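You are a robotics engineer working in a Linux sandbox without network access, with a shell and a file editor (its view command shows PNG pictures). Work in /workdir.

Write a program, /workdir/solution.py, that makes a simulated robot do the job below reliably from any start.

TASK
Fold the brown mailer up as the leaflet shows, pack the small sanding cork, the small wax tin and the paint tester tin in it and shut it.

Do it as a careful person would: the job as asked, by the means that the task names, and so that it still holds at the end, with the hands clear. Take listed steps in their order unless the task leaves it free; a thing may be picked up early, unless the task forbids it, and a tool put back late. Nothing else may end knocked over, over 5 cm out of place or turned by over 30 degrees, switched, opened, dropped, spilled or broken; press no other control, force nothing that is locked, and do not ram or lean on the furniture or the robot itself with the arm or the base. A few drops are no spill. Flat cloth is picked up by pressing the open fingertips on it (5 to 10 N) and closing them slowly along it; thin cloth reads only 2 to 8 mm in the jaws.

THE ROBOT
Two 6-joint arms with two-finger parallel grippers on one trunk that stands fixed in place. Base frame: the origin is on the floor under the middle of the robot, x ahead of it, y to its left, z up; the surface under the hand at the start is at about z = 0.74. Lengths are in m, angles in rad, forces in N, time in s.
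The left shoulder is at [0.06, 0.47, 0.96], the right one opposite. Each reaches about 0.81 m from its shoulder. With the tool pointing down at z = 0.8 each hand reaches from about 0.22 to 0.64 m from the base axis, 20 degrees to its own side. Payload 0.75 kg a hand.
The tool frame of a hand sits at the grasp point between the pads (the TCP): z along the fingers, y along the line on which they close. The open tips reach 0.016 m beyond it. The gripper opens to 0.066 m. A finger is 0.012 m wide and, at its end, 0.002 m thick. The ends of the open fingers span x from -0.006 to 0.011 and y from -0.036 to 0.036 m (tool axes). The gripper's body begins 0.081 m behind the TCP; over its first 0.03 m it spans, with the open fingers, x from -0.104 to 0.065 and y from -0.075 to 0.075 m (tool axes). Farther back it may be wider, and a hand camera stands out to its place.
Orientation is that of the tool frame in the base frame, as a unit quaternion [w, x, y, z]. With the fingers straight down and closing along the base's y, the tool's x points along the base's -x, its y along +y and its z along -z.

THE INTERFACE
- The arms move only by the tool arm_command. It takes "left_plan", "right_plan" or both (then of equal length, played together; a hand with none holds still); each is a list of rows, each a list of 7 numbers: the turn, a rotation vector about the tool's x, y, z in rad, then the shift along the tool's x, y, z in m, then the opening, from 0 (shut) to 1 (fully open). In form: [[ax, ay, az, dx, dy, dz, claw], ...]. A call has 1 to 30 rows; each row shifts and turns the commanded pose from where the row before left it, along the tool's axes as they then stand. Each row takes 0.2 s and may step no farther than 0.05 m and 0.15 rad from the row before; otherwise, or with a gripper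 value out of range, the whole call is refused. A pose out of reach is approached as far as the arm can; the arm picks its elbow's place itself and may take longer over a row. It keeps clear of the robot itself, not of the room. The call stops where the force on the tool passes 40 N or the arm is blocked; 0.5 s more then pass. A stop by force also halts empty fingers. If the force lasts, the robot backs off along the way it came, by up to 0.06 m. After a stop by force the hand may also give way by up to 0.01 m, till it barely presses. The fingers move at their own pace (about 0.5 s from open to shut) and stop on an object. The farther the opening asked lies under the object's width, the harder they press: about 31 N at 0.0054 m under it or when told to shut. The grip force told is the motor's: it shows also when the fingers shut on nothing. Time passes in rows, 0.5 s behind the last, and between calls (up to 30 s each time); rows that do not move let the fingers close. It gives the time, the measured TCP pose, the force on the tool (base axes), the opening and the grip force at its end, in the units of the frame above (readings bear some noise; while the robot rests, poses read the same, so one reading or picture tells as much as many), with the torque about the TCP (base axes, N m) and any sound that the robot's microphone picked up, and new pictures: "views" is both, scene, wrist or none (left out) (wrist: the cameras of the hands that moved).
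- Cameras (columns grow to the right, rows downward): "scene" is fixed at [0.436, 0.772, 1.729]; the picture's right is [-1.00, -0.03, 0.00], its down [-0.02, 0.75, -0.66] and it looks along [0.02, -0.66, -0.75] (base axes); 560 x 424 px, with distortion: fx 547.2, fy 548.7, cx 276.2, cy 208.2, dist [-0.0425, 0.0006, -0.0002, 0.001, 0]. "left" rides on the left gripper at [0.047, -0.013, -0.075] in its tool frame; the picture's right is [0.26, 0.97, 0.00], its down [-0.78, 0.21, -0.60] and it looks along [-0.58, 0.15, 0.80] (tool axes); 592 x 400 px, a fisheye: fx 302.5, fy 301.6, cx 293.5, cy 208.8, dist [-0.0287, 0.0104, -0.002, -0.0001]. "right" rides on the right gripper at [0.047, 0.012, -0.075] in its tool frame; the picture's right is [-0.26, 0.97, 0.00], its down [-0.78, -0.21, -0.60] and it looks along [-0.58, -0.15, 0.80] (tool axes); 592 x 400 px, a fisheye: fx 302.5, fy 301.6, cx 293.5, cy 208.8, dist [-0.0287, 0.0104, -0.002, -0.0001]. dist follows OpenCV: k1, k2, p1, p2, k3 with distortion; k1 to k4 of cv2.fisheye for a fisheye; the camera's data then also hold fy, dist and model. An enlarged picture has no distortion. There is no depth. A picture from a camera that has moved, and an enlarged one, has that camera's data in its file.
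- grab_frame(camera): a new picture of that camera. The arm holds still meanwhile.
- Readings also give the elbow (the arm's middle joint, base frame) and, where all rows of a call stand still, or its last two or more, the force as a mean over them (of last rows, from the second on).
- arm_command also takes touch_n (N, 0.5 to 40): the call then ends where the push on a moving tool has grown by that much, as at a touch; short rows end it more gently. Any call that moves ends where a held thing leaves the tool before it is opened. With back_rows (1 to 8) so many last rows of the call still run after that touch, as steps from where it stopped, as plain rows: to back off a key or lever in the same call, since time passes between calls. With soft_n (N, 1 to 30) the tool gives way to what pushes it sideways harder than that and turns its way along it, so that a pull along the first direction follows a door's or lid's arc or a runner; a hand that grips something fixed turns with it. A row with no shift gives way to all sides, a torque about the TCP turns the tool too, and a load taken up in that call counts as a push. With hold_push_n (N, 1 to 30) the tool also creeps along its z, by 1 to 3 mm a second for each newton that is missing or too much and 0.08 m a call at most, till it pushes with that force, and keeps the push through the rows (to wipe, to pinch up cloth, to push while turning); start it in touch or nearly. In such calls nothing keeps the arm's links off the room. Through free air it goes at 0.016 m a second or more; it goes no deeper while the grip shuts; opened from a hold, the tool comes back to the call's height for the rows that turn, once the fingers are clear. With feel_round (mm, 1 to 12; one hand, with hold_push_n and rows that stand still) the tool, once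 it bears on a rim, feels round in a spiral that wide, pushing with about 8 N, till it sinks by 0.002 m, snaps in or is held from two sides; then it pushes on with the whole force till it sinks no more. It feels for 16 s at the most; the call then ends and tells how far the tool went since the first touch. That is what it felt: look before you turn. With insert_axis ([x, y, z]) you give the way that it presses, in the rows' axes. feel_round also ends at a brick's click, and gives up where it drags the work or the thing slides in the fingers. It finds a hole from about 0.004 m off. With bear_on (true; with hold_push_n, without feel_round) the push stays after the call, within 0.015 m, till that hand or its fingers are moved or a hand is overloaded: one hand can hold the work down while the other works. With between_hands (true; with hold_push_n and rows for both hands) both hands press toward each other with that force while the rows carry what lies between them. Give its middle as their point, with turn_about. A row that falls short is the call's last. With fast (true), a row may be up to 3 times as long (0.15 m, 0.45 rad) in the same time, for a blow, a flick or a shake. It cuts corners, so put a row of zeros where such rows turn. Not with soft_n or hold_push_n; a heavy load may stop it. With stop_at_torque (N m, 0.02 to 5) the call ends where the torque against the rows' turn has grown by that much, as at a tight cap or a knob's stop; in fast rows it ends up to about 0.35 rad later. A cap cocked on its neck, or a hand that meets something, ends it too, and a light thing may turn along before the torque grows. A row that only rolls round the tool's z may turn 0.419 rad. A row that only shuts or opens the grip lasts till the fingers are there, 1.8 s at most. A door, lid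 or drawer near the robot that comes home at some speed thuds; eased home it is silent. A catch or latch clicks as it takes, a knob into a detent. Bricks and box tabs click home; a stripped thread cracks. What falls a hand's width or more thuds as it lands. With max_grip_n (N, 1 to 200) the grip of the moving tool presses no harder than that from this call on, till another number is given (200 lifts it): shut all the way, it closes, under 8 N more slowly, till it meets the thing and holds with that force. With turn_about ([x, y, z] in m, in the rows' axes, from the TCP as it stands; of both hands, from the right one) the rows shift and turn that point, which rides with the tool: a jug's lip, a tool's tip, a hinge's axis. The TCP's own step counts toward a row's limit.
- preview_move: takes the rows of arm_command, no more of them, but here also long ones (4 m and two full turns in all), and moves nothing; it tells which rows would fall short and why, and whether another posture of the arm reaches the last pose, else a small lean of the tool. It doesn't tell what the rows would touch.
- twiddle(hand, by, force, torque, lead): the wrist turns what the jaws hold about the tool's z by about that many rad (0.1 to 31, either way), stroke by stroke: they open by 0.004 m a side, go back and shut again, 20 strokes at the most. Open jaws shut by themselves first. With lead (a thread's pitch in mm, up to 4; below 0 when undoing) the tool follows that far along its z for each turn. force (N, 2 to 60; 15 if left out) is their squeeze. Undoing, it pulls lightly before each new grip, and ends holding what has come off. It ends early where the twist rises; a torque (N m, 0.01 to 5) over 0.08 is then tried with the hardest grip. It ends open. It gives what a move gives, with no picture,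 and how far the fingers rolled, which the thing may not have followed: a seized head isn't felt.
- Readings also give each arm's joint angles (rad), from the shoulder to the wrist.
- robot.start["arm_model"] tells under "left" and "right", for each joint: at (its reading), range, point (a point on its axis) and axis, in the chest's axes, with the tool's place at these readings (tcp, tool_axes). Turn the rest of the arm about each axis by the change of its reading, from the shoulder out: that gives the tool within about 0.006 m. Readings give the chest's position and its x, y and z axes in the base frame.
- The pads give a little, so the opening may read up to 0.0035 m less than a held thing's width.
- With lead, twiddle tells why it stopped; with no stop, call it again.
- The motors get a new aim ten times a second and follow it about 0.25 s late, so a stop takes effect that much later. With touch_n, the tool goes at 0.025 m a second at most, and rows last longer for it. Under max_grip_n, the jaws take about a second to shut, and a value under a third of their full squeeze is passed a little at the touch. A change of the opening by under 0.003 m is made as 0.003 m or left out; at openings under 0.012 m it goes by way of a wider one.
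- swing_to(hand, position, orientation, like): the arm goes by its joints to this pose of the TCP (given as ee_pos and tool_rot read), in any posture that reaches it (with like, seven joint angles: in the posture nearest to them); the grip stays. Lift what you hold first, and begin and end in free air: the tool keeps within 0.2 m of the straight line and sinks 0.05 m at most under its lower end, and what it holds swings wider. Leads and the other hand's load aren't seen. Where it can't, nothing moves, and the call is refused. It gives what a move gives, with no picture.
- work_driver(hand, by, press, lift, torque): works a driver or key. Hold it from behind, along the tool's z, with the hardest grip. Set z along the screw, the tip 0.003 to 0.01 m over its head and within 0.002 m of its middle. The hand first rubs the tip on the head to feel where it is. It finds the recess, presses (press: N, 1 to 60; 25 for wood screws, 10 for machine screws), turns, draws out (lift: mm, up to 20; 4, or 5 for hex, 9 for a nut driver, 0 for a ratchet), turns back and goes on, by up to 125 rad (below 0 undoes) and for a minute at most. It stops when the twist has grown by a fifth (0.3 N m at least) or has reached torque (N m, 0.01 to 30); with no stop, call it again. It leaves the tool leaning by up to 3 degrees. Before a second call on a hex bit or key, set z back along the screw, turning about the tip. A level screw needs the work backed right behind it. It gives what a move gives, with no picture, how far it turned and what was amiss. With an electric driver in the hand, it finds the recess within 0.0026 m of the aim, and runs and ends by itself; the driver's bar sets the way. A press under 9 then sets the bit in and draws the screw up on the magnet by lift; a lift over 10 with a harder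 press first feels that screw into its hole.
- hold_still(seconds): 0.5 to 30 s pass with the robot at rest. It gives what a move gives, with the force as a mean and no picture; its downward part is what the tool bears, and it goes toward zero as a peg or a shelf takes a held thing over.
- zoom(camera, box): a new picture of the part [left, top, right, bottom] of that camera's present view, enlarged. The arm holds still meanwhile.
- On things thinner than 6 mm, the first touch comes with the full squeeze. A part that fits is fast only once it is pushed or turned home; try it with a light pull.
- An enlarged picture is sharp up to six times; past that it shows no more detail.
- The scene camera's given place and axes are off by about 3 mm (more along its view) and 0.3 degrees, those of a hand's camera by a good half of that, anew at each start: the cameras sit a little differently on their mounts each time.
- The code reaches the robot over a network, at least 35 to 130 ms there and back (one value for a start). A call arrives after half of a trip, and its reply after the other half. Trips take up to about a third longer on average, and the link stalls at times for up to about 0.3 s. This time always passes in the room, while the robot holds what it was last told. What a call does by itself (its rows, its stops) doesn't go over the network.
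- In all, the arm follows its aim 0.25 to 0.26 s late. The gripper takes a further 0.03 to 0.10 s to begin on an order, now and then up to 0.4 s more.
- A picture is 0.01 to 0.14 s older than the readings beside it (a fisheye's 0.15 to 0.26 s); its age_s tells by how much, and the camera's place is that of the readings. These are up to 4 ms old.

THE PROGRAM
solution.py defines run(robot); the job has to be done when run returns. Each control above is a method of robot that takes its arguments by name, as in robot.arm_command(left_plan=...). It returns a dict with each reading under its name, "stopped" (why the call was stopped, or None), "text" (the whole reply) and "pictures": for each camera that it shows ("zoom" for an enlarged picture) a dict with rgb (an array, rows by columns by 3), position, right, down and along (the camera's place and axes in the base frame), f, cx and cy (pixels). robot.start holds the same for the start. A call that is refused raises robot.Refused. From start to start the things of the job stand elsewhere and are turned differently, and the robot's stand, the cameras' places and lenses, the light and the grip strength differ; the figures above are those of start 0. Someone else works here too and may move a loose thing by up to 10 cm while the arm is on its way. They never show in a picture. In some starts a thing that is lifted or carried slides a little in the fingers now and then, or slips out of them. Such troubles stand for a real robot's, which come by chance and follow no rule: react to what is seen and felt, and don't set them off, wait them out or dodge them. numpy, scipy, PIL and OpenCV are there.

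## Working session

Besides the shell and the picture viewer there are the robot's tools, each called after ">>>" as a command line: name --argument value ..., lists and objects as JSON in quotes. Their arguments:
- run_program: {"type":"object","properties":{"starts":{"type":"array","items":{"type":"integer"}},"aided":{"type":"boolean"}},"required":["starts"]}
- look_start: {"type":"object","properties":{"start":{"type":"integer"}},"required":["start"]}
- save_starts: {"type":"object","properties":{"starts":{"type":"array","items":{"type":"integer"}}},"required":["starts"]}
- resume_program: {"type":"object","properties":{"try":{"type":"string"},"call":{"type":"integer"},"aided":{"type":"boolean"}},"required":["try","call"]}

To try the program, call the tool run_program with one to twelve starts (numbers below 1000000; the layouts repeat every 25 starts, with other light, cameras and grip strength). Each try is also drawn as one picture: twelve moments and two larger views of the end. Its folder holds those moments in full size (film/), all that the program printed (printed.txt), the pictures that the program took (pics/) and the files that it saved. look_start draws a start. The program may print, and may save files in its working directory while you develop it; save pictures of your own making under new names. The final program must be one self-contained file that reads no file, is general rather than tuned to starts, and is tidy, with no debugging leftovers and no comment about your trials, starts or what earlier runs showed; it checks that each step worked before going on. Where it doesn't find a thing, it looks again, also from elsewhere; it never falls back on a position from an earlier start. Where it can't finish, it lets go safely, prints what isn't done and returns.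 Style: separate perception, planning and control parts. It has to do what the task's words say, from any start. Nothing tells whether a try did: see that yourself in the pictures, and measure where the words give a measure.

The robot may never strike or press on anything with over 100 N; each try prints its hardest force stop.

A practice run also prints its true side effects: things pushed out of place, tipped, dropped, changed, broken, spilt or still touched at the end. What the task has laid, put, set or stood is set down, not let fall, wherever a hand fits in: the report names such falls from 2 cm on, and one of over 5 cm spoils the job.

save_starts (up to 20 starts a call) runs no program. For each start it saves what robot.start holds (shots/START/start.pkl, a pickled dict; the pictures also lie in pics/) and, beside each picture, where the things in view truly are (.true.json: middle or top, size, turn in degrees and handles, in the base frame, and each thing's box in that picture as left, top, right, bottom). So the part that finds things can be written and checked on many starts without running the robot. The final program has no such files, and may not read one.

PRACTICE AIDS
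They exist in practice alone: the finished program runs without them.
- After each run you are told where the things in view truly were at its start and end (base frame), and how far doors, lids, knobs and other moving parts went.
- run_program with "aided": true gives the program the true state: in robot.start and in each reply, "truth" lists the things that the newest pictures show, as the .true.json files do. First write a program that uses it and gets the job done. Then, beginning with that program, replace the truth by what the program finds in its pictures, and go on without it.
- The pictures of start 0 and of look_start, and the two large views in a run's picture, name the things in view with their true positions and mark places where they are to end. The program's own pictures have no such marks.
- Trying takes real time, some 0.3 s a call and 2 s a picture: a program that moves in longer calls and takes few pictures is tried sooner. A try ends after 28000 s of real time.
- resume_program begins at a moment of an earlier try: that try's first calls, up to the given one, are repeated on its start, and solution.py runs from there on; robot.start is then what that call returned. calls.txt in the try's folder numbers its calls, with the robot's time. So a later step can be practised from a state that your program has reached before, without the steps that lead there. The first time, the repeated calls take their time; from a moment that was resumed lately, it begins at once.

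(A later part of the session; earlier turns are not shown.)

>>> run_program --starts '[100,104,108,111,117,123]' --aided true

```text
start 100: the program ran to its end; ended at 126 s after 75 calls; force stops 0; side effects: none; picture: runs/058_start100/film.png
truly, at the start (base frame, m): brown mailer middle [0.345, -0.193, 0.741], turned -85.0 degrees; small sanding cork middle [0.631, 0.061, 0.749], turned 108.0 degrees; brown mailer inside top [0.349, -0.193, 0.743], turned -85.0 degrees; small wax tin middle [0.469, 0.051, 0.75], turned -54.0 degrees; paint tester tin middle [0.619, 0.216, 0.753], turned -112.0 degrees; brown mailer back wall middle [0.428, -0.186, 0.741], turned to -0.0 degrees (shut 90.0, open 0.0); brown mailer front wall middle [0.263, -0.201, 0.741], turned to -0.0 degrees (shut 90.0, open 0.0); brown mailer right outer wall middle [0.356, -0.311, 0.741], turned to -0.0 degrees (shut 90.0, open 0.0); brown mailer right back ear middle [0.436, -0.295, 0.741], turned to 0.0 degrees (shut 90.0, open 0.0); brown mailer left outer wall middle [0.335, -0.076, 0.741], turned to -0.0 degrees (shut 90.0, open 0.0); brown mailer right wall top middle [0.358, -0.343, 0.741], turned to 0.0 degrees (shut 90.0, open 0.0); brown mailer right front ear middle [0.273, -0.309, 0.741], turned to -0.0 degrees (shut 90.0, open 0.0); brown mailer left back ear middle [0.417, -0.078, 0.741], turned to 0.0 degrees (shut 90.0, open 0.0); brown mailer lid middle [0.509, -0.179, 0.741], turned to -0.0 degrees (shut 90.0, open 0.0); brown mailer left front ear middle [0.255, -0.092, 0.741], turned to -0.0 degrees (shut 90.0, open 0.0); brown mailer left wall top middle [0.333, -0.044, 0.741], turned to 0.0 degrees (shut 90.0, open 0.0)
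truly, at the end (base frame, m): brown mailer middle [0.345, -0.193, 0.741], turned -85.0 degrees; small sanding cork middle [0.631, 0.061, 0.749], turned 108.0 degrees; brown mailer inside top [0.349, -0.193, 0.743], turned -85.0 degrees; small wax tin middle [0.469, 0.051, 0.75], turned -54.0 degrees; paint tester tin middle [0.619, 0.216, 0.753], turned -112.0 degrees; brown mailer right outer wall middle [0.356, -0.311, 0.741], turned to -0.0 degrees (shut 90.0, open 0.0); brown mailer right wall top middle [0.358, -0.343, 0.741], turned to 0.0 degrees (shut 90.0, open 0.0); brown mailer right inner wall middle [0.361, -0.374, 0.741], turned to 0.0 degrees (shut 90.0, open 0.0); brown mailer right front ear middle [0.273, -0.309, 0.741], turned to -0.0 degrees (shut 90.0, open 0.0); brown mailer right back ear middle [0.436, -0.295, 0.741], turned to 0.0 degrees (shut 90.0, open 0.0); brown mailer front wall middle [0.263, -0.201, 0.741], turned to -0.0 degrees (shut 90.0, open 0.0); brown mailer back wall middle [0.428, -0.186, 0.741], turned to -0.0 degrees (shut 90.0, open 0.0); brown mailer right lid wing middle [0.518, -0.277, 0.741], turned to 0.0 degrees (shut 90.0, open 0.0); brown mailer lid middle [0.509, -0.179, 0.741], turned to -0.0 degrees (shut 90.0, open 0.0); white china knob middle [0.572, 0.489, 0.752], turned -90.0 degrees; brown mailer left outer wall middle [0.335, -0.076, 0.741], turned to -0.0 degrees (shut 90.0, open 0.0)
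truly, parts that move: brown mailer back wall turns from 90 (shut) to 0 (open) degrees: -0 at the start, -0 to -0 on the way, -0 at the end; brown mailer front wall turns from 90 (shut) to 0 (open) degrees: -0 at the start, -0 to -0 on the way, -0 at the end; brown mailer right outer wall turns from 90 (shut) to 0 (open) degrees: -0 at the start, -0 to -0 on the way, -0 at the end; brown mailer right back ear turns from 90 (shut) to 0 (open) degrees: 0 at the start, 0 to 0 on the way, 0 at the end; brown mailer left outer wall turns from 90 (shut) to 0 (open) degrees: -0 at the start, -0 to -0 on the way, -0 at the end; brown mailer right wall top turns from 90 (shut) to 0 (open) degrees: 0 at the start, 0 to 0 on the way, 0 at the end; brown mailer right front ear turns from 90 (shut) to 0 (open) degrees: -0 at the start, -0 to -0 on the way, -0 at the end; brown mailer left back ear turns from 90 (shut) to 0 (open) degrees: 0 at the start, 0 to 0 on the way, 0 at the end

start 104: the program ran to its end; ended at 104 s after 72 calls; force stops 0; side effects: none; picture: runs/058_start104/film.png
truly, at the start (base frame, m): brown mailer middle [0.493, -0.242, 0.741], turned -123.0 degrees; small sanding cork middle [0.36, -0.024, 0.749], turned 121.0 degrees; brown mailer inside top [0.496, -0.244, 0.743], turned -123.0 degrees; small wax tin middle [0.326, 0.1, 0.75], turned 162.0 degrees; paint tester tin middle [0.533, 0.013, 0.753], turned -138.0 degrees; brown mailer front wall middle [0.423, -0.197, 0.741], turned to 0.0 degrees (shut 90.0, open 0.0); brown mailer right front ear middle [0.365, -0.289, 0.741], turned to -0.0 degrees (shut 90.0, open 0.0); brown mailer right outer wall middle [0.429, -0.341, 0.741], turned to -0.0 degrees (shut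 90.0, open 0.0); brown mailer right wall top middle [0.412, -0.368, 0.741], turned to 0.0 degrees (shut 90.0, open 0.0); brown mailer right inner wall middle [0.395, -0.395, 0.741], turned to 0.0 degrees (shut 90.0, open 0.0); brown mailer left front ear middle [0.483, -0.106, 0.741], turned to -0.0 degrees (shut 90.0, open 0.0); brown mailer right back ear middle [0.503, -0.377, 0.741], turned to 0.0 degrees (shut 90.0, open 0.0); brown mailer back wall middle [0.563, -0.287, 0.741], turned to -0.0 degrees (shut 90.0, open 0.0); brown mailer left outer wall middle [0.556, -0.143, 0.741], turned to -0.0 degrees (shut 90.0, open 0.0); brown mailer left wall top middle [0.574, -0.116, 0.741], turned to 0.0 degrees (shut 90.0, open 0.0); brown mailer left back ear middle [0.62, -0.195, 0.741], turned to 0.0 degrees (shut 90.0, open 0.0)
truly, at the end (base frame, m): brown mailer middle [0.493, -0.242, 0.741], turned -123.0 degrees; small sanding cork middle [0.36, -0.024, 0.749], turned 121.0 degrees; brown mailer inside top [0.496, -0.244, 0.743], turned -123.0 degrees; small wax tin middle [0.326, 0.1, 0.75], turned 162.0 degrees; paint tester tin middle [0.533, 0.013, 0.753], turned -138.0 degrees; brown mailer right front ear middle [0.365, -0.289, 0.741], turned to -0.0 degrees (shut 90.0, open 0.0); brown mailer right outer wall middle [0.429, -0.341, 0.741], turned to -0.0 degrees (shut 90.0, open 0.0); brown mailer right wall top middle [0.412, -0.368, 0.741], turned to 0.0 degrees (shut 90.0, open 0.0); brown mailer right inner wall middle [0.395, -0.395, 0.741], turned to 0.0 degrees (shut 90.0, open 0.0); brown mailer front wall middle [0.423, -0.197, 0.741], turned to 0.0 degrees (shut 90.0, open 0.0); brown mailer right back ear middle [0.503, -0.377, 0.741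], turned to 0.0 degrees (shut 90.0, open 0.0); brown mailer back wall middle [0.563, -0.287, 0.741], turned to -0.0 degrees (shut 90.0, open 0.0); white china knob middle [0.572, 0.439, 0.752], turned -90.0 degrees; brown mailer right lid wing middle [0.579, -0.414, 0.741], turned to 0.0 degrees (shut 90.0, open 0.0); brown mailer left front ear middle [0.483, -0.106, 0.741], turned to -0.0 degrees (shut 90.0, open 0.0); brown mailer left outer wall middle [0.556, -0.143, 0.741], turned to -0.0 degrees (shut 90.0, open 0.0)
truly, parts that move: brown mailer front wall turns from 90 (shut) to 0 (open) degrees: 0 at the start, 0 to 0 on the way, 0 at the end; brown mailer right front ear turns from 90 (shut) to 0 (open) degrees: -0 at the start, -0 to -0 on the way, -0 at the end; brown mailer right outer wall turns from 90 (shut) to 0 (open) degrees: -0 at the start, -0 to -0 on the way, -0 at the end; brown mailer right wall top turns from 90 (shut) to 0 (open) degrees: 0 at the start, 0 to 0 on the way, 0 at the end; brown mailer right inner wall turns from 90 (shut) to 0 (open) degrees: 0 at the start, 0 to 0 on the way, 0 at the end; brown mailer left front ear turns from 90 (shut) to 0 (open) degrees: -0 at the start, -0 to -0 on the way, -0 at the end; brown mailer right back ear turns from 90 (shut) to 0 (open) degrees: 0 at the start, 0 to 0 on the way, 0 at the end; brown mailer back wall turns from 90 (shut) to 0 (open) degrees: -0 at the start, -0 to -0 on the way, -0 at the end

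start 108: the program ran to its end; ended at 1090 s after 670 calls; force stops 0; side effects: none; picture: runs/058_start108/film.png
truly, at the start (base frame, m): brown mailer middle [0.234, -0.098, 0.741], turned -89.0 degrees; small sanding cork middle [0.332, 0.101, 0.749], turned 11.0 degrees; brown mailer inside top [0.238, -0.098, 0.743], turned -89.0 degrees; small wax tin middle [0.422, 0.166, 0.75], turned -149.0 degrees; paint tester tin middle [0.444, 0.245, 0.753], turned 75.0 degrees; brown mailer back wall middle [0.317, -0.097, 0.741], turned to -0.0 degrees (shut 90.0, open 0.0); brown mailer left back ear middle [0.314, 0.012, 0.741], turned to 0.0 degrees (shut 90.0, open 0.0); brown mailer left outer wall middle [0.232, 0.019, 0.741], turned to -0.0 degrees (shut 90.0, open 0.0); brown mailer lid middle [0.398, -0.096, 0.741], turned to -0.0 degrees (shut 90.0, open 0.0); brown mailer left wall top middle [0.231, 0.052, 0.741], turned to 0.0 degrees (shut 90.0, open 0.0); brown mailer left lid wing middle [0.397, 0.003, 0.741], turned to 0.0 degrees (shut 90.0, open 0.0); brown mailer front wall middle [0.151, -0.099, 0.741], turned to -0.0 degrees (shut 90.0, open 0.0); brown mailer right back ear middle [0.317, -0.206, 0.741], turned to 0.0 degrees (shut 90.0, open 0.0); brown mailer left front ear middle [0.15, 0.009, 0.741], turned to -0.0 degrees (shut 90.0, open 0.0); brown mailer left inner wall middle [0.231, 0.083, 0.741], turned to 0.0 degrees (shut 90.0, open 0.0); brown mailer right outer wall middle [0.236, -0.216, 0.741], turned to -0.0 degrees (shut 90.0, open 0.0)
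truly, at the end (base frame, m): brown mailer middle [0.431, 0.031, 0.741], turned -92.0 degrees; small sanding cork middle [0.435, -0.014, 0.752], turned -87.0 degrees; brown mailer inside top [0.435, 0.031, 0.743], turned -92.0 degrees; small wax tin middle [0.407, 0.078, 0.753], turned 169.0 degrees; paint tester tin middle [0.334, 0.398, 0.753], turned 90.0 degrees; brown mailer left lid wing middle [0.489, 0.128, 0.853], turned to 0.1 degrees (shut 90.0, open 0.0); brown mailer left wall top middle [0.433, 0.117, 0.8], turned to 80.2 degrees (shut 90.0, open 0.0); brown mailer right lid wing middle [0.483, -0.068, 0.853], turned to 0.1 degrees (shut 90.0, open 0.0); brown mailer left front ear middle [0.403, 0.117, 0.769], turned to 89.5 degrees (shut 90.0, open 0.0); brown mailer left outer wall middle [0.433, 0.12, 0.771], turned to 89.6 degrees (shut 90.0, open 0.0); brown mailer left inner wall middle [0.433, 0.113, 0.772], turned to 99.0 degrees (shut 90.0, open 0.0); brown mailer tuck flap middle [0.487, 0.03, 0.93], turned to 0.0 degrees (shut 90.0, open 0.0); brown mailer right wall top middle [0.428, -0.054, 0.8], turned to 82.3 degrees (shut 90.0, open 0.0); brown mailer lid middle [0.486, 0.03, 0.852], turned to -0.1 degrees (shut 90.0, open 0.0); brown mailer right outer wall middle [0.428, -0.057, 0.771], turned to 89.6 degrees (shut 90.0, open 0.0); brown mailer right front ear middle [0.398, -0.053, 0.769], turned to 89.5 degrees (shut 90.0, open 0.0)
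truly, parts that move: brown mailer back wall turns from 90 (shut) to 0 (open) degrees: -0 at the start, -0 to 140.3 on the way, 89.4 at the end; brown mailer left back ear turns from 90 (shut) to 0 (open) degrees: 0 at the start, -1.3 to 154.2 on the way, 89.5 at the end; brown mailer left outer wall turns from 90 (shut) to 0 (open) degrees: -0 at the start, -0.6 to 90.5 on the way, 89.6 at the end; brown mailer lid turns from 90 (shut) to 0 (open) degrees: -0 at the start, -0.5 to 0.1 on the way, -0.1 at the end; brown mailer left wall top turns from 90 (shut) to 0 (open) degrees: 0 at the start, -0.2 to 96.8 on the way, 80.2 at the end; brown mailer left lid wing turns from 90 (shut) to 0 (open) degrees: 0 at the start, 0 to 0.1 on the way, 0.1 at the end; brown mailer front wall turns from 90 (shut) to 0 (open) degrees: -0 at the start, -0 to 140.9 on the way, 89.8 at the end; brown mailer right back ear turns from 90 (shut) to 0 (open) degrees: 0 at the start, -16.2 to 150.1 on the way, 89.5 at the end

start 111: the program ran to its end; ended at 787 s after 451 calls; force stops 0; side effects: wm box right side is still touched; wm box right roll is still touched; picture: runs/058_start111/film.png
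truly, at the start (base frame, m): brown mailer middle [0.326, -0.136, 0.741], turned -72.0 degrees; small sanding cork middle [0.311, 0.147, 0.749], turned 27.0 degrees; brown mailer inside top [0.33, -0.135, 0.743], turned -72.0 degrees; small wax tin middle [0.283, 0.026, 0.753], turned -12.0 degrees; paint tester tin middle [0.408, 0.154, 0.753], turned 133.0 degrees; brown mailer left inner wall middle [0.27, 0.037, 0.741], turned to 0.0 degrees (shut 90.0, open 0.0); brown mailer left back ear middle [0.37, -0.008, 0.741], turned to 0.0 degrees (shut 90.0, open 0.0); brown mailer left wall top middle [0.28, 0.006, 0.741], turned to 0.0 degrees (shut 90.0, open 0.0); brown mailer left outer wall middle [0.29, -0.024, 0.741], turned to -0.0 degrees (shut 90.0, open 0.0); brown mailer left lid wing middle [0.453, 0.008, 0.741], turned to 0.0 degrees (shut 90.0, open 0.0); brown mailer front wall middle [0.247, -0.162, 0.742], turned to -0.0 degrees (shut 90.0, open 0.0); brown mailer back wall middle [0.405, -0.111, 0.741], turned to -0.0 degrees (shut 90.0, open 0.0); brown mailer right outer wall middle [0.362, -0.248, 0.741], turned to 0.0 degrees (shut 90.0, open 0.0); brown mailer right front ear middle [0.282, -0.265, 0.741], turned to -0.0 degrees (shut 90.0, open 0.0); brown mailer left front ear middle [0.215, -0.058, 0.742], turned to -0.0 degrees (shut 90.0, open 0.0); brown mailer right back ear middle [0.437, -0.215, 0.741], turned to 0.0 degrees (shut 90.0, open 0.0)
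truly, at the end (base frame, m): brown mailer middle [0.439, -0.008, 0.741], turned -95.0 degrees; brown mailer inside top [0.443, -0.008, 0.743], turned -95.0 degrees; brown mailer right wall top middle [0.427, -0.157, 0.741], turned to 0.5 degrees (shut 90.0, open 0.0); brown mailer right inner wall middle [0.425, -0.189, 0.742], turned to 0.6 degrees (shut 90.0, open 0.0); brown mailer right outer wall middle [0.43, -0.125, 0.741], turned to -0.1 degrees (shut 90.0, open 0.0); brown mailer right front ear middle [0.399, -0.088, 0.772], turned to 94.4 degrees (shut 90.0, open 0.0); brown mailer right back ear middle [0.473, -0.094, 0.775], turned to 93.4 degrees (shut 90.0, open 0.0); brown mailer right lid wing middle [0.522, -0.113, 0.846], turned to 0.0 degrees (shut 90.0, open 0.0); brown mailer front wall middle [0.382, -0.003, 0.77], turned to 82.8 degrees (shut 90.0, open 0.0); brown mailer back wall middle [0.503, -0.013, 0.769], turned to 70.8 degrees (shut 90.0, open 0.0); brown mailer lid middle [0.53, -0.015, 0.846], turned to -0.4 degrees (shut 90.0, open 0.0); brown mailer left front ear middle [0.411, 0.089, 0.772], turned to 67.6 degrees (shut 90.0, open 0.0); brown mailer left inner wall middle [0.454, 0.173, 0.742], turned to -0.1 degrees (shut 90.0, open 0.0); brown mailer left wall top middle [0.451, 0.142, 0.742], turned to 0.4 degrees (shut 90.0, open 0.0); brown mailer left lid wing middle [0.538, 0.083, 0.846], turned to 0.0 degrees (shut 90.0, open 0.0); brown mailer left outer wall middle [0.449, 0.109, 0.742], turned to 0.0 degrees (shut 90.0, open 0.0)
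truly, parts that move: brown mailer left inner wall turns from 90 (shut) to 0 (open) degrees: 0 at the start, -0.2 to 0.1 on the way, -0.1 at the end; brown mailer left back ear turns from 90 (shut) to 0 (open) degrees: 0 at the start, -11.4 to 121.2 on the way, 70.6 at the end; brown mailer left wall top turns from 90 (shut) to 0 (open) degrees: 0 at the start, -0.2 to 1.4 on the way, 0.4 at the end; brown mailer left outer wall turns from 90 (shut) to 0 (open) degrees: -0 at the start, -0.5 to 2.5 on the way, 0 at the end; brown mailer left lid wing turns from 90 (shut) to 0 (open) degrees: 0 at the start, 0 to 0.1 on the way, 0 at the end; brown mailer front wall turns from 90 (shut) to 0 (open) degrees: -0 at the start, -0 to 140.3 on the way, 82.8 at the end; brown mailer back wall turns from 90 (shut) to 0 (open) degrees: -0 at the start, -0 to 140.2 on the way, 70.8 at the end; brown mailer right outer wall turns from 90 (shut) to 0 (open) degrees: 0 at the start, -0.3 to 2.7 on the way, -0.1 at the end

start 117: the program ran to its end; ended at 661 s after 379 calls; force stops 0; side effects: wm box left side is still touched; wm box left roll is still touched; picture: runs/058_start117/film.png
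truly, at the start (base frame, m): brown mailer middle [0.343, -0.159, 0.741], turned -60.0 degrees; small sanding cork middle [0.371, 0.151, 0.749], turned -135.0 degrees; brown mailer inside top [0.346, -0.157, 0.743], turned -60.0 degrees; small wax tin middle [0.503, 0.277, 0.75], turned -179.0 degrees; paint tester tin middle [0.322, 0.234, 0.753], turned 2.0 degrees; brown mailer left outer wall middle [0.284, -0.057, 0.741], turned to -0.0 degrees (shut 90.0, open 0.0); brown mailer left wall top middle [0.267, -0.029, 0.741], turned to 0.0 degrees (shut 90.0, open 0.0); brown mailer left front ear middle [0.218, -0.106, 0.741], turned to -0.0 degrees (shut 90.0, open 0.0); brown mailer left inner wall middle [0.251, -0.002, 0.741], turned to 0.0 degrees (shut 90.0, open 0.0); brown mailer left back ear middle [0.359, -0.024, 0.741], turned to 0.0 degrees (shut 90.0, open 0.0); brown mailer front wall middle [0.272, -0.2, 0.741], turned to 0.0 degrees (shut 90.0, open 0.0); brown mailer back wall middle [0.415, -0.117, 0.741], turned to -0.0 degrees (shut 90.0, open 0.0); brown mailer left lid wing middle [0.436, 0.009, 0.741], turned to 0.0 degrees (shut 90.0, open 0.0); brown mailer lid middle [0.485, -0.076, 0.741], turned to -0.0 degrees (shut 90.0, open 0.0); brown mailer right outer wall middle [0.402, -0.26, 0.741], turned to -0.0 degrees (shut 90.0, open 0.0); brown mailer right front ear middle [0.327, -0.294, 0.741], turned to -0.0 degrees (shut 90.0, open 0.0)
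truly, at the end (base frame, m): brown mailer middle [0.452, 0.01, 0.742], turned -86.0 degrees; small sanding cork middle [0.431, 0.4, 0.749], turned 150.0 degrees; brown mailer inside top [0.456, 0.01, 0.743], turned -86.0 degrees; small wax tin middle [0.329, 0.399, 0.75], turned -164.0 degrees; paint tester tin middle [0.329, 0.5, 0.753], turned 16.0 degrees; brown mailer left wall top middle [0.443, 0.159, 0.741], turned to 1.0 degrees (shut 90.0, open 0.0); brown mailer left outer wall middle [0.445, 0.127, 0.741], turned to -0.1 degrees (shut 90.0, open 0.0); brown mailer left inner wall middle [0.44, 0.191, 0.742], turned to -0.0 degrees (shut 90.0, open 0.0); brown mailer left back ear middle [0.503, 0.122, 0.769], turned to -0.8 degrees (shut 90.0, open 0.0); brown mailer left front ear middle [0.387, 0.114, 0.769], turned to -0.9 degrees (shut 90.0, open 0.0); brown mailer left lid wing middle [0.516, 0.112, 0.851], turned to 0.1 degrees (shut 90.0, open 0.0); brown mailer back wall middle [0.51, 0.014, 0.77], turned to 81.9 degrees (shut 90.0, open 0.0); brown mailer front wall middle [0.395, 0.006, 0.77], turned to 82.5 degrees (shut 90.0, open 0.0); brown mailer lid middle [0.522, 0.014, 0.851], turned to -0.7 degrees (shut 90.0, open 0.0); brown mailer right lid wing middle [0.529, -0.084, 0.851], turned to 0.1 degrees (shut 90.0, open 0.0); brown mailer right front ear middle [0.423, -0.086, 0.772], turned to 67.9 degrees (shut 90.0, open 0.0)
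truly, parts that move: brown mailer left outer wall turns from 90 (shut) to 0 (open) degrees: -0 at the start, -0.2 to 2.3 on the way, -0.1 at the end; brown mailer left wall top turns from 90 (shut) to 0 (open) degrees: 0 at the start, 0 to 1.6 on the way, 1 at the end; brown mailer left front ear turns from 90 (shut) to 0 (open) degrees: -0 at the start, -12.4 to 0.2 on the way, -0.9 at the end; brown mailer left inner wall turns from 90 (shut) to 0 (open) degrees: 0 at the start, 0 to 0.1 on the way, -0 at the end; brown mailer left back ear turns from 90 (shut) to 0 (open) degrees: 0 at the start, -1 to 0.3 on the way, -0.8 at the end; brown mailer front wall turns from 90 (shut) to 0 (open) degrees: 0 at the start, 0 to 140.4 on the way, 82.5 at the end; brown mailer back wall turns from 90 (shut) to 0 (open) degrees: -0 at the start, -0 to 141 on the way, 81.9 at the end; brown mailer left lid wing turns from 90 (shut) to 0 (open) degrees: 0 at the start, 0 to 0.1 on the way, 0.1 at the end

start 123: the program ran to its end; ended at 778 s after 466 calls; force stops 0; side effects: wm box left side is still touched; wm box left roll is still touched; picture: runs/058_start123/film.png
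truly, at the start (base frame, m): brown mailer middle [0.448, -0.099, 0.742], turned 132.0 degrees; small sanding cork middle [0.575, 0.098, 0.749], turned -85.0 degrees; brown mailer inside top [0.445, -0.102, 0.743], turned 132.0 degrees; small wax tin middle [0.301, 0.217, 0.75], turned -56.0 degrees; paint tester tin middle [0.389, 0.148, 0.753], turned 45.0 degrees; brown mailer right inner wall middle [0.328, 0.036, 0.742], turned to -0.0 degrees (shut 90.0, open 0.0); brown mailer right wall top middle [0.349, 0.012, 0.742], turned to -0.0 degrees (shut 90.0, open 0.0); brown mailer right back ear middle [0.315, -0.073, 0.742], turned to -0.0 degrees (shut 90.0, open 0.0); brown mailer right front ear middle [0.437, 0.036, 0.742], turned to -0.0 degrees (shut 90.0, open 0.0); brown mailer right outer wall middle [0.37, -0.012, 0.742], turned to -0.0 degrees (shut 90.0, open 0.0); brown mailer right lid wing middle [0.26, -0.136, 0.742], turned to -0.0 degrees (shut 90.0, open 0.0); brown mailer back wall middle [0.386, -0.155, 0.742], turned to -0.0 degrees (shut 90.0, open 0.0); brown mailer lid middle [0.326, -0.209, 0.742], turned to 0.0 degrees (shut 90.0, open 0.0); brown mailer tuck flap middle [0.268, -0.26, 0.741], turned to 0.0 degrees (shut 90.0, open 0.0); brown mailer front wall middle [0.51, -0.044, 0.742], turned to -0.0 degrees (shut 90.0, open 0.0); brown mailer left lid wing middle [0.39, -0.283, 0.742], turned to -0.0 degrees (shut 90.0, open 0.0)
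truly, at the end (base frame, m): brown mailer middle [0.456, 0.019, 0.742], turned -82.0 degrees; small sanding cork middle [0.432, 0.402, 0.749], turned -30.0 degrees; brown mailer inside top [0.46, 0.02, 0.743], turned -82.0 degrees; small wax tin middle [0.329, 0.399, 0.75], turned -40.0 degrees; paint tester tin middle [0.329, 0.496, 0.753], turned 60.0 degrees; brown mailer left wall top middle [0.434, 0.167, 0.741], turned to 0.5 degrees (shut 90.0, open 0.0); brown mailer left outer wall middle [0.439, 0.135, 0.741], turned to -0.1 degrees (shut 90.0, open 0.0); brown mailer left inner wall middle [0.43, 0.199, 0.742], turned to 0.2 degrees (shut 90.0, open 0.0); brown mailer left back ear middle [0.499, 0.135, 0.769], turned to -0.5 degrees (shut 90.0, open 0.0); brown mailer left front ear middle [0.377, 0.117, 0.767], turned to -0.2 degrees (shut 90.0, open 0.0); brown mailer left lid wing middle [0.516, 0.127, 0.851], turned to 0.2 degrees (shut 90.0, open 0.0); brown mailer back wall middle [0.515, 0.028, 0.77], turned to 79.2 degrees (shut 90.0, open 0.0); brown mailer front wall middle [0.393, 0.01, 0.768], turned to 69.9 degrees (shut 90.0, open 0.0); brown mailer lid middle [0.53, 0.03, 0.85], turned to -0.4 degrees (shut 90.0, open 0.0); brown mailer right front ear middle [0.427, -0.078, 0.775], turned to 72.0 degrees (shut 90.0, open 0.0); brown mailer right inner wall middle [0.482, -0.161, 0.742], turned to 0.3 degrees (shut 90.0, open 0.0)
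truly, parts that move: brown mailer right inner wall turns from 90 (shut) to 0 (open) degrees: -0 at the start, -0 to 0.5 on the way, 0.3 at the end; brown mailer right wall top turns from 90 (shut) to 0 (open) degrees: -0 at the start, -0 to 1.3 on the way, 0.7 at the end; brown mailer right back ear turns from 90 (shut) to 0 (open) degrees: -0 at the start, -16.2 to 168.4 on the way, 93.1 at the end; brown mailer right front ear turns from 90 (shut) to 0 (open) degrees: -0 at the start, -17.2 to 121.4 on the way, 72 at the end; brown mailer right outer wall turns from 90 (shut) to 0 (open) degrees: -0 at the start, -0.1 to 2.7 on the way, 0.2 at the end; brown mailer right lid wing turns from 90 (shut) to 0 (open) degrees: -0 at the start, -0 to 0.4 on the way, 0.3 at the end; brown mailer back wall turns from 90 (shut) to 0 (open) degrees: -0 at the start, -0.1 to 141.4 on the way, 79.2 at the end; brown mailer lid turns from 90 (shut) to 0 (open) degrees: 0 at the start, -0.6 to 0.6 on the way, -0.4 at the end
```

```bash
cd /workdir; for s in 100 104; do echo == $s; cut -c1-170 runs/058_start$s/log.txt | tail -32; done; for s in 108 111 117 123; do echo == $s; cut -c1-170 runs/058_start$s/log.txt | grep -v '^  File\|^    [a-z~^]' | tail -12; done
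```

```text
== 100
# 0 survey | t 0 real 0  box 345 -193 741 yaw -85 tilt 0
    blank [ 350.  -202.     4.8] [ 345. -193.    5.]
    cal 13 13 [  1.  -6.  -4. -72.  -9.   8.] [ -0.   2.   1.   7.  15. -29.]
    ? 54 sanding cork None [631.  61.  18.]
    ? 54 wax tin [465.  56.   0.] [ 469.   51. -144.]
    ? 54 paint tester tin [616. 216.   0.] [619. 216. 158.]
    ? 57 sanding cork None [631.  61.  18.]
    ? 60 sanding cork None [631.  61.  18.]
    ? 63 sanding cork None [631.  61.  18.]
    ? 66 sanding cork None [631.  61.  18.]
    ? 69 sanding cork None [631.  61.  18.]
    ? 72 sanding cork None [631.  61.  18.]
    ? 75 sanding cork None [631.  61.  18.]
FAILED 75 Traceback (most recent call last):
  File "solution.py", line 2185, in dev_run
    getattr(job,st)()
    ~~~~~~~~~~~~~~~^^
  File "solution.py", line 2162, in h
    return g(s,*a,**k)
  File "solution.py", line 1825, in survey
    self.seek(THINGS, LEFT)
    ~~~~~~~~~^^^^^^^^^^^^^^
  File "solution.py", line 2169, in sk
    seek(s,things,side); R=s.rig.robot
    ~~~~^^^^^^^^^^^^^^^
  File "solution.py", line 1779, in seek
    raise Unfinished("find the " + " and the ".join(thing.name for thing in things))
<run_path>.Unfinished: find the sanding cork

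== 104
# 0 survey | t 0 real 0  box 493 -242 741 yaw -123 tilt 0
    blank [ 495.5 -247.   -32.4] [ 493. -242.  -33.]
    cal 13 13 [ -1.   6.   7.  30.   5. -87.] [  1.   1.   4. -39.  61. -32.]
    ?? 49 fit [-5.5  0.2  0.2]
    ? 51 sanding cork None [360. -24.  31.]
    ? 51 paint tester tin None [533.  13. 132.]
    ? 54 sanding cork [355. -28.  32.] [360. -24.  31.]
    ? 54 paint tester tin None [533.  13. 132.]
    ? 57 paint tester tin None [533.  13. 132.]
    ? 60 paint tester tin None [533.  13. 132.]
    ? 63 paint tester tin None [533.  13. 132.]
    ? 66 paint tester tin None [533.  13. 132.]
    ? 69 paint tester tin None [533.  13. 132.]
    ? 72 paint tester tin None [533.  13. 132.]
FAILED 72 Traceback (most recent call last):
  File "solution.py", line 2185, in dev_run
    getattr(job,st)()
    ~~~~~~~~~~~~~~~^^
  File "solution.py", line 2162, in h
    return g(s,*a,**k)
  File "solution.py", line 1825, in survey
    self.seek(THINGS, LEFT)
    ~~~~~~~~~^^^^^^^^^^^^^^
  File "solution.py", line 2169, in sk
    seek(s,things,side); R=s.rig.robot
    ~~~~^^^^^^^^^^^^^^^
  File "solution.py", line 1779, in seek
    raise Unfinished("find the " + " and the ".join(thing.name for thing in things))
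<run_path>.Unfinished: find the paint tester tin

== 108
    ?? 652 fit [-0.3  0.8  0.5] feL 116/90 beL 83/90 tL 101/80 iL 87/99 tR 60/82
# 652 pack paint tester tin | t 1069 real 1904  
!! While trying to pack the paint tester tin: there is no way to carry the paint tester tin from where it lies.
# 653 let_go | t 1073 real 1908  
    ?? 661 fit [-0.3 -1.   0.4] feL 115/90 beL 80/90 tL 105/80 iL 84/99 oR 114/90 tR 53/82
# 661 pack paint tester tin | t 1079 real 1922  
!! While trying to pack the paint tester tin: there is no way to carry the paint tester tin from where it lies.
# 662 let_go | t 1084 real 1926  
    ?? 670 fit [0.2 1.  0.5] feL 114/90 beL 81/90 tL 108/80 iL 79/99 tR 59/82
FAILED 670 Traceback (most recent call last):
<run_path>.Unfinished: pack the paint tester tin

== 111
    424 l [ 62 105  31] m [ 1  0 -1] f [ 0  0 -1] w24 beL=71 box 434 -7 742 yaw -93 tilt 0
# 429 crimp_flap 1 ('back ear', 1) flap_hold | t 750 real 1328 back=72 
    432 l [48 75 33] m [ 9 12  0] f [ 0 -5 -2] w23 back=62 beL=92 
    433 l [57 62 32] m [17 23 -1] f [ 1 -9 -3] w8 back=51 beL=100 box 436 -7 744 yaw -93 tilt 2
    435 l [ 63 105  31] m [0 1 0] f [ 1 -1 -1] w24 beL=71 box 437 -7 742 yaw -94 tilt 0
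# 440 crimp_flap 1 ('back ear', 1) flap_hold | t 769 real 1364 back=71 
    443 l [48 75 33] m [ 8 12 -1] f [-2 -4  0] w26 back=62 beL=92 
    444 l [57 62 32] m [16 24 -1] f [  2 -10  -4] w7 back=51 beL=99 box 438 -8 744 yaw -94 tilt 2
    446 l [ 63 105  31] m [ 0  1 -1] f [ 1 -1 -2] w23 beL=71 box 439 -8 742 yaw -95 tilt 0
FAILED 451 (side, [(EAR_AT[end], side) for end in (BACK, FRONT)], flap_hold, 80)
<run_path>.Unfinished: fold the left back ear

== 117
    360 r [48 75 33] m [10 11  0] f [-3 -3  1] w24 back=58 oL=1 beR=93 box 446 7 743 yaw -89 tilt 1
    361 r [57 62 32] m [19 20  0] f [-1 -7 -2] w8 back=50 oL=2 beR=101 box 449 8 745 yaw -87 tilt 2
    363 r [ 62 104  31] m [1 0 0] f [0 0 0] w24 oL=-0 beR=71 box 451 9 742 yaw -87 tilt 0
    ?? 368 fit [ 0.7 -0.3 -0. ] feL 19/-1
# 368 crimp_flap -1 ('back ear', -1) flap_hold | t 643 real 1070 back=73 
    371 r [48 75 33] m [11 10  1] f [-2 -3  0] w24 back=63 beR=97 
    372 r [57 62 32] m [19 19  0] f [-2 -6 -1] w9 back=55 oL=2 beR=107 box 453 10 745 yaw -86 tilt 2
    374 r [ 62 104  31] m [1 1 1] f [ 0  0 -1] w24 oL=-0 beR=71 box 452 10 742 yaw -86 tilt 0
    ?? 379 fit [-0.3 -0.  -0.3] feL 18/-1 wL 6/0 wR 6/0
FAILED 379 side, [(EAR_AT[end], side) for end in (BACK, FRONT)], flap_hold, 80)
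<run_path>.Unfinished: fold the right back ear

== 123
    439 r [-62 104  34] m [ 0 -1  0] f [1 0 1] w25 front=73 oL=-0 feR=72 box 446 14 742 yaw -85 tilt 0
# 444 crimp_flap -1 ('front ear', -1) flap_hold | t 745 real 1213 back=80 
    447 r [-49  75  36] m [11 12  0] f [ 0 -7 -2] w25 front=88 feR=99 
    448 r [-57  62  35] m [22 25  0] f [  3 -15  -8] w9 front=93 feR=105 box 451 17 741 yaw -83 tilt 0
    450 r [-63 104  34] m [ 0 -1  0] f [ 1 -1  0] w24 front=71 feR=72 
# 455 crimp_flap -1 ('front ear', -1) flap_hold | t 761 real 1248  
    458 r [-49  75  36] m [12 13  1] f [ 1 -8 -4] w25 front=92 feR=96 
    459 r [-57  62  35] m [22 26  0] f [  4 -17 -10] w8  box 456 19 741 yaw -82 tilt 0
    461 r [-64 104  34] m [-1 -2  2] f [ 1  0 -1] w24 front=70 feR=72 
FAILED 466 ide, [(EAR_AT[end], side) for end in (BACK, FRONT)], flap_hold, 80)
<run_path>.Unfinished: fold the right front ear
```

```bash
cd /workdir && for s in 108 111 117 123; do echo == $s; grep -A4 "crimp_flap" runs/058_start$s/log.txt | grep -v '??\|^--' | cut -c1-120 | head -22; done; echo; grep -h -A3 "crimp_flap" runs/057_start1{04,11,17}/log.txt | grep -v '??\|^--' | cut -c1-120 | head -30
```

```text
== 108
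# 325 crimp_flap -1 ('back ear', -1) flap_hold | t 571 real 926  
    328 r [48 75 33] m [ 8 10  0] f [-2 -3  0] w24 back=57 oL=1 beR=98 box 433 3 744 yaw -92 tilt 1
    329 r [57 62 32] m [2 1 2] f [-1 -1  1] w8 back=52 oL=-0 beR=150 box 434 3 742 yaw -91 tilt 0
    331 r [ 64 105  31] m [0 0 1] f [ 0  0 -1] w23 beR=83 
# 336 crimp_flap -1 ('front ear', -1) flap_hold | t 589 real 968 back=61 
    339 r [-49  75  36] m [ 1 -1  2] f [-1  0  1] w26 front=82 feR=120 
    340 r [-57  62  35] m [ 2 -2  1] f [-1  0  1] w8 front=85 feR=170 
    342 r [-58 105  35] m [ 0 -2 -1] f [-2  3  3] w23 front=81 feR=92 
# 347 turn_flap 1 ('back ear', 1) flap_hold 122 6 | t 605 real 1013  
# 386 crimp_flap 1 ('back ear', 1) flap_hold | t 671 real 1144  
    389 l [48 75 33] m [ 8 10  0] f [ 0 -5 -3] w26 back=57 beL=106 
    390 l [57 62 32] m [-3 -4  1] f [-1  1  1] w8 back=55 beL=154 
    392 l [ 68 106  29] m [0 2 1] f [ 0 -1 -2] w23 beL=85 
# 397 crimp_flap 1 ('front ear', 1) flap_hold | t 688 real 1167 back=62 
    400 l [-49  75  36] m [ 8 11 -1] f [ 1 -8 -4] w24 front=90 feL=93 oR=2 box 432 3 745 yaw -91 tilt 2
    401 l [-57  62  35] m [17 22 -4] f [  0 -13  -6] w10 front=93 feL=95 oR=3 box 437 0 747 yaw -93 tilt 3
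    403 l [-59 105  35] m [ 1 -1  0] f [-2  2  0] w23 front=71 feL=71 oR=-0 box 436 0 742 yaw -92 tilt 0
# 408 crimp_flap 1 ('front ear', 1) flap_hold | t 705 real 1190  
    411 l [-49  75  36] m [ 7 11 -2] f [-2 -5 -1] w24 front=88 feL=93 oR=2 box 436 0 745 yaw -92 tilt 2
    412 l [-57  62  35] m [15 22 -5] f [  0 -12  -3] w8 front=93 feL=100 oR=4 box 440 -2 748 yaw -94 tilt 4
    414 l [-64 104  34] m [ 0  0 -1] f [ 0  0 -2] w24 front=74 feL=71 oR=-0 box 440 -2 742 yaw -93 tilt 0
# 419 crimp_flap 1 ('front ear', 1) flap_hold | t 722 real 1224 back=63 
== 111
# 301 crimp_flap -1 ('back ear', -1) flap_hold | t 547 real 908  
    304 r [48 75 33] m [10 11  1] f [-2 -4 -1] w23 back=60 oL=1 beR=93 box 426 -3 744 yaw -92 tilt 1
    305 r [57 62 32] m [18 21 -1] f [-1 -8 -2] w8 back=56 beR=101 box 430 -1 744 yaw -90 tilt 1
    307 r [ 63 105  31] m [1 0 1] f [ 1 -1  0] w23 oL=-0 beR=71 box 432 -1 742 yaw -90 tilt 0
# 312 crimp_flap -1 ('back ear', -1) flap_hold | t 565 real 954 back=73 
    315 r [48 75 33] m [ 9 10 -1] f [-2 -3  0] w24 back=66 beR=96 
    316 r [57 62 32] m [16 21 -2] f [-2 -7 -1] w8 back=56 oL=2 beR=108 box 435 0 745 yaw -89 tilt 3
    318 r [ 62 105  31] m [ 1  0 -1] f [-1  0  0] w24 oL=-0 beR=71 box 436 0 742 yaw -88 tilt 0
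# 323 crimp_flap -1 ('back ear', -1) flap_hold | t 584 real 999 back=81 
    326 r [48 75 33] m [ 9 10 -1] f [-3 -3  1] w24 back=67 beR=97 
    327 r [57 62 32] m [17 21 -1] f [-1 -8 -2] w8 back=56 oL=2 beR=109 box 438 1 744 yaw -88 tilt 2
    329 r [ 58 105  32] m [ 1  1 -1] f [-1  0  0] w24 oL=-0 beR=71 box 439 1 742 yaw -87 tilt 0
# 334 crimp_flap -1 ('back ear', -1) flap_hold | t 601 real 1043 back=79 
    337 r [48 75 33] m [2 1 0] f [-1 -1  0] w24 beR=119 
    338 r [57 62 32] m [2 3 0] f [ 1 -3 -2] w8 back=80 beR=168 
    340 r [ 59 104  32] m [0 1 0] f [-1  0  1] w24 beR=94 
# 345 crimp_flap -1 ('front ear', -1) flap_hold | t 620 real 1088 back=81 
    348 r [-49  75  36] m [ 1 -2  0] f [-2  2  4] w23 feR=125 
    349 r [-57  62  35] m [ 1 -1 -1] f [-2  1  3] w6 feR=172 
    351 r [-58 105  35] m [ 0  0 -1] f [ 0  0 -1] w24 front=79 feR=95 
# 356 shift | t 637 real 1121  
# 407 crimp_flap 1 ('back ear', 1) flap_hold | t 715 real 1255  
== 117
# 335 crimp_flap -1 ('back ear', -1) flap_hold | t 587 real 940  
    338 r [48 75 33] m [ 9 10  0] f [-1 -5 -2] w24 back=63 beR=95 box 434 3 743 yaw -93 tilt 1
    339 r [57 62 32] m [19 18 -2] f [-3 -6 -1] w8 back=62 beR=102 box 440 5 742 yaw -91 tilt 1
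    341 r [ 63 105  31] m [ 1 -1  0] f [0 1 2] w23 beR=71 
# 346 crimp_flap -1 ('back ear', -1) flap_hold | t 605 real 982 back=74 
    349 r [48 75 33] m [ 8 10  1] f [-1 -4 -2] w24 back=63 oL=2 beR=93 box 441 5 744 yaw -90 tilt 2
    350 r [57 62 32] m [18 20  0] f [-2 -7 -1] w9 back=54 beR=100 box 445 7 745 yaw -89 tilt 2
    352 r [ 61 104  31] m [1 1 0] f [ 1 -1  0] w24 oL=-0 beR=71 box 446 7 741 yaw -89 tilt 0
# 357 crimp_flap -1 ('back ear', -1) flap_hold | t 624 real 1027 back=72 
    360 r [48 75 33] m [10 11  0] f [-3 -3  1] w24 back=58 oL=1 beR=93 box 446 7 743 yaw -89 tilt 1
    361 r [57 62 32] m [19 20  0] f [-1 -7 -2] w8 back=50 oL=2 beR=101 box 449 8 745 yaw -87 tilt 2
    363 r [ 62 104  31] m [1 0 0] f [0 0 0] w24 oL=-0 beR=71 box 451 9 742 yaw -87 tilt 0
# 368 crimp_flap -1 ('back ear', -1) flap_hold | t 643 real 1070 back=73 
    371 r [48 75 33] m [11 10  1] f [-2 -3  0] w24 back=63 beR=97 
    372 r [57 62 32] m [19 19  0] f [-2 -6 -1] w9 back=55 oL=2 beR=107 box 453 10 745 yaw -86 tilt 2
    374 r [ 62 104  31] m [1 1 1] f [ 0  0 -1] w24 oL=-0 beR=71 box 452 10 742 yaw -86 tilt 0
    self.fold(name, least, lambda: self.crimp_flap(side, name, hold))
    ~~~~~~~~~^^^^^^^^^^^^^^^^^^^^^^^^^^^^^^^^^^^^^^^^^^^^^^^^^^^^^^^^
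  File "solution.py", line 1855, in fold
    self.achieve(f"fold the {label(name)}", lambda: self.mailer.folds[name] >= least, act, tries)
    ~~~~~~~~~~~~^^^^^^^^^^^^^^^^^^^^^^^^^^^^^^^^^^^^^^^^^^^^^^^^^^^^^^^^^^^^^^^^^^^^^^^^^^^^^^^^^
== 123
# 389 crimp_flap -1 ('back ear', -1) flap_hold | t 659 real 1073  
    392 r [48 75 33] m [10  9 -1] f [-3 -3  1] w26 back=58 oL=1 beR=93 
    393 r [57 62 32] m [18 18 -1] f [-2 -7 -2] w8 tL=1 beR=101 box 431 6 744 yaw -89 tilt 2
    395 r [ 63 106  31] m [ 0 -1  0] f [ 0  0 -1] w22 oL=-0 beR=71 box 432 6 742 yaw -89 tilt 0
# 400 crimp_flap -1 ('back ear', -1) flap_hold | t 676 real 1101 back=75 
    403 r [48 75 33] m [ 9 10 -1] f [-1 -4  0] w24 back=66 beR=96 
    404 r [57 62 32] m [16 19  0] f [ 1 -9 -4] w8 back=59 oL=2 beR=108 box 436 8 745 yaw -87 tilt 3
    406 r [ 61 105  32] m [1 1 1] f [ 1 -1 -2] w23 oL=-0 beR=71 box 436 8 742 yaw -88 tilt 0
# 411 crimp_flap -1 ('back ear', -1) flap_hold | t 694 real 1125 back=82 
    414 r [48 75 33] m [2 0 0] f [-1  0  2] w24 back=80 beR=121 
    415 r [57 62 32] m [3 3 1] f [ 0 -3 -1] w8 back=78 beR=168 
    417 r [ 57 105  32] m [1 1 1] f [ 1 -2 -2] w24 beR=93 
# 422 crimp_flap -1 ('front ear', -1) flap_hold | t 712 real 1150 back=82 
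    425 r [-49  75  36] m [ 9 12 -2] f [ 1 -8 -2] w23 front=93 feR=93 
    426 r [-57  62  35] m [18 22 -4] f [  1 -13  -4] w9 oL=2 feR=98 box 441 11 746 yaw -86 tilt 3
    428 r [-58 105  35] m [0 0 0] f [0 0 0] w23 front=75 oL=-0 feR=71 box 440 11 742 yaw -87 tilt 0
# 433 crimp_flap -1 ('front ear', -1) flap_hold | t 729 real 1179  
    436 r [-49  75  36] m [ 9 11 -1] f [ 2 -9 -2] w25 front=92 oL=2 feR=93 box 440 11 745 yaw -87 tilt 2
    437 r [-57  62  35] m [19 23 -4] f [  2 -15  -6] w9 feR=95 box 447 14 745 yaw -85 tilt 2
    439 r [-62 104  34] m [ 0 -1  0] f [1 0 1] w25 front=73 oL=-0 feR=72 box 446 14 742 yaw -85 tilt 0
# 444 crimp_flap -1 ('front ear', -1) flap_hold | t 745 real 1213 back=80 
    447 r [-49  75  36] m [11 12  0] f [ 0 -7 -2] w25 front=88 feR=99 

# 514 crimp_flap -1 ('back ear', -1) flap_hold | t 828 real 1331  
    517 r [60 75 35] m [-1  0 -1] f [-3  1  2] w35 back=64 beR=134 
    518 r [62 62 34] m [-2  2  1] f [ 3 -4 -3] w6 back=67 lid=1 beR=172 box 450 9 742 yaw -85 tilt 0
    520 r [ 64 105  34] m [-1  1 -1] f [0 0 0] w28 beR=94 
# 526 crimp_flap -1 ('front ear', -1) flap_hold | t 846 real 1367  
    529 r [-57  75  35] m [-1 -1  0] f [-2  1  3] w35 feR=120 
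    530 r [-59  62  35] m [ 2  8 -3] f [ 2 -7 -5] w8 front=95 tL=0 feR=172 box 452 10 741 yaw -85 tilt 0
    532 r [-62 106  35] m [ 0 -2  0] f [ 0  1 -1] w26 front=77 feR=94 
# 328 crimp_flap -1 ('back ear', -1) flap_hold | t 566 real 769  
    331 r [60 75 35] m [ 0 -1  0] f [-1  0  1] w35 back=74 beR=115 
    332 r [62 62 34] m [2 0 0] f [ 0 -2  0] w9 back=72 beR=166 
    334 r [ 64 105  34] m [0 0 0] f [-1  1  1] w26 back=74 beR=94 
# 340 crimp_flap -1 ('front ear', -1) flap_hold | t 584 real 802 back=72 
    343 r [-56  75  35] m [0 0 0] f [-1 -1  2] w35 feR=120 
    344 r [-58  62  35] m [ 0  1 -1] f [-1 -1 -1] w9 front=77 feR=165 
    346 r [-60 105  35] m [ 0 -2 -1] f [ 0  0 -1] w27 front=74 feR=93 
# 394 crimp_flap 1 ('back ear', 1) flap_hold | t 666 real 983  
    397 l [63 75 34] m [-3 -3  0] f [ 0 -1  0] w35 back=67 beL=133 
    398 l [65 62 34] m [3 4 0] f [ 1 -4 -2] w8 back=65 beL=171 wL=65 oR=1 
    400 l [ 67 106  33] m [0 1 0] f [ 1 -1 -1] w27 beL=96 wL=62 
# 406 crimp_flap 1 ('front ear', 1) flap_hold | t 684 real 1023 back=66 
!! While trying to fold the left front ear: the left hand cannot reach [350. 150. 816.].
# 406 let_go | t 684 real 1023  
# 416 crimp_flap 1 ('front ear', 1) flap_hold | t 693 real 1041  
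!! While trying to fold the left front ear: the left hand cannot reach [348. 149. 816.].
# 424 let_go | t 700 real 1057  box 419 -5 742 yaw -91 tilt 0
# 434 crimp_flap 1 ('front ear', 1) flap_hold | t 710 real 1076  
    438 r [  0 140   8] m [-1  1  0] f [  2  -1 -11] w60  box 417 -6 742 yaw -90 tilt 0
!! While trying to fold the left front ear: the left hand cannot reach [343. 146. 816.].
# 442 let_go | t 717 real 1092  
```

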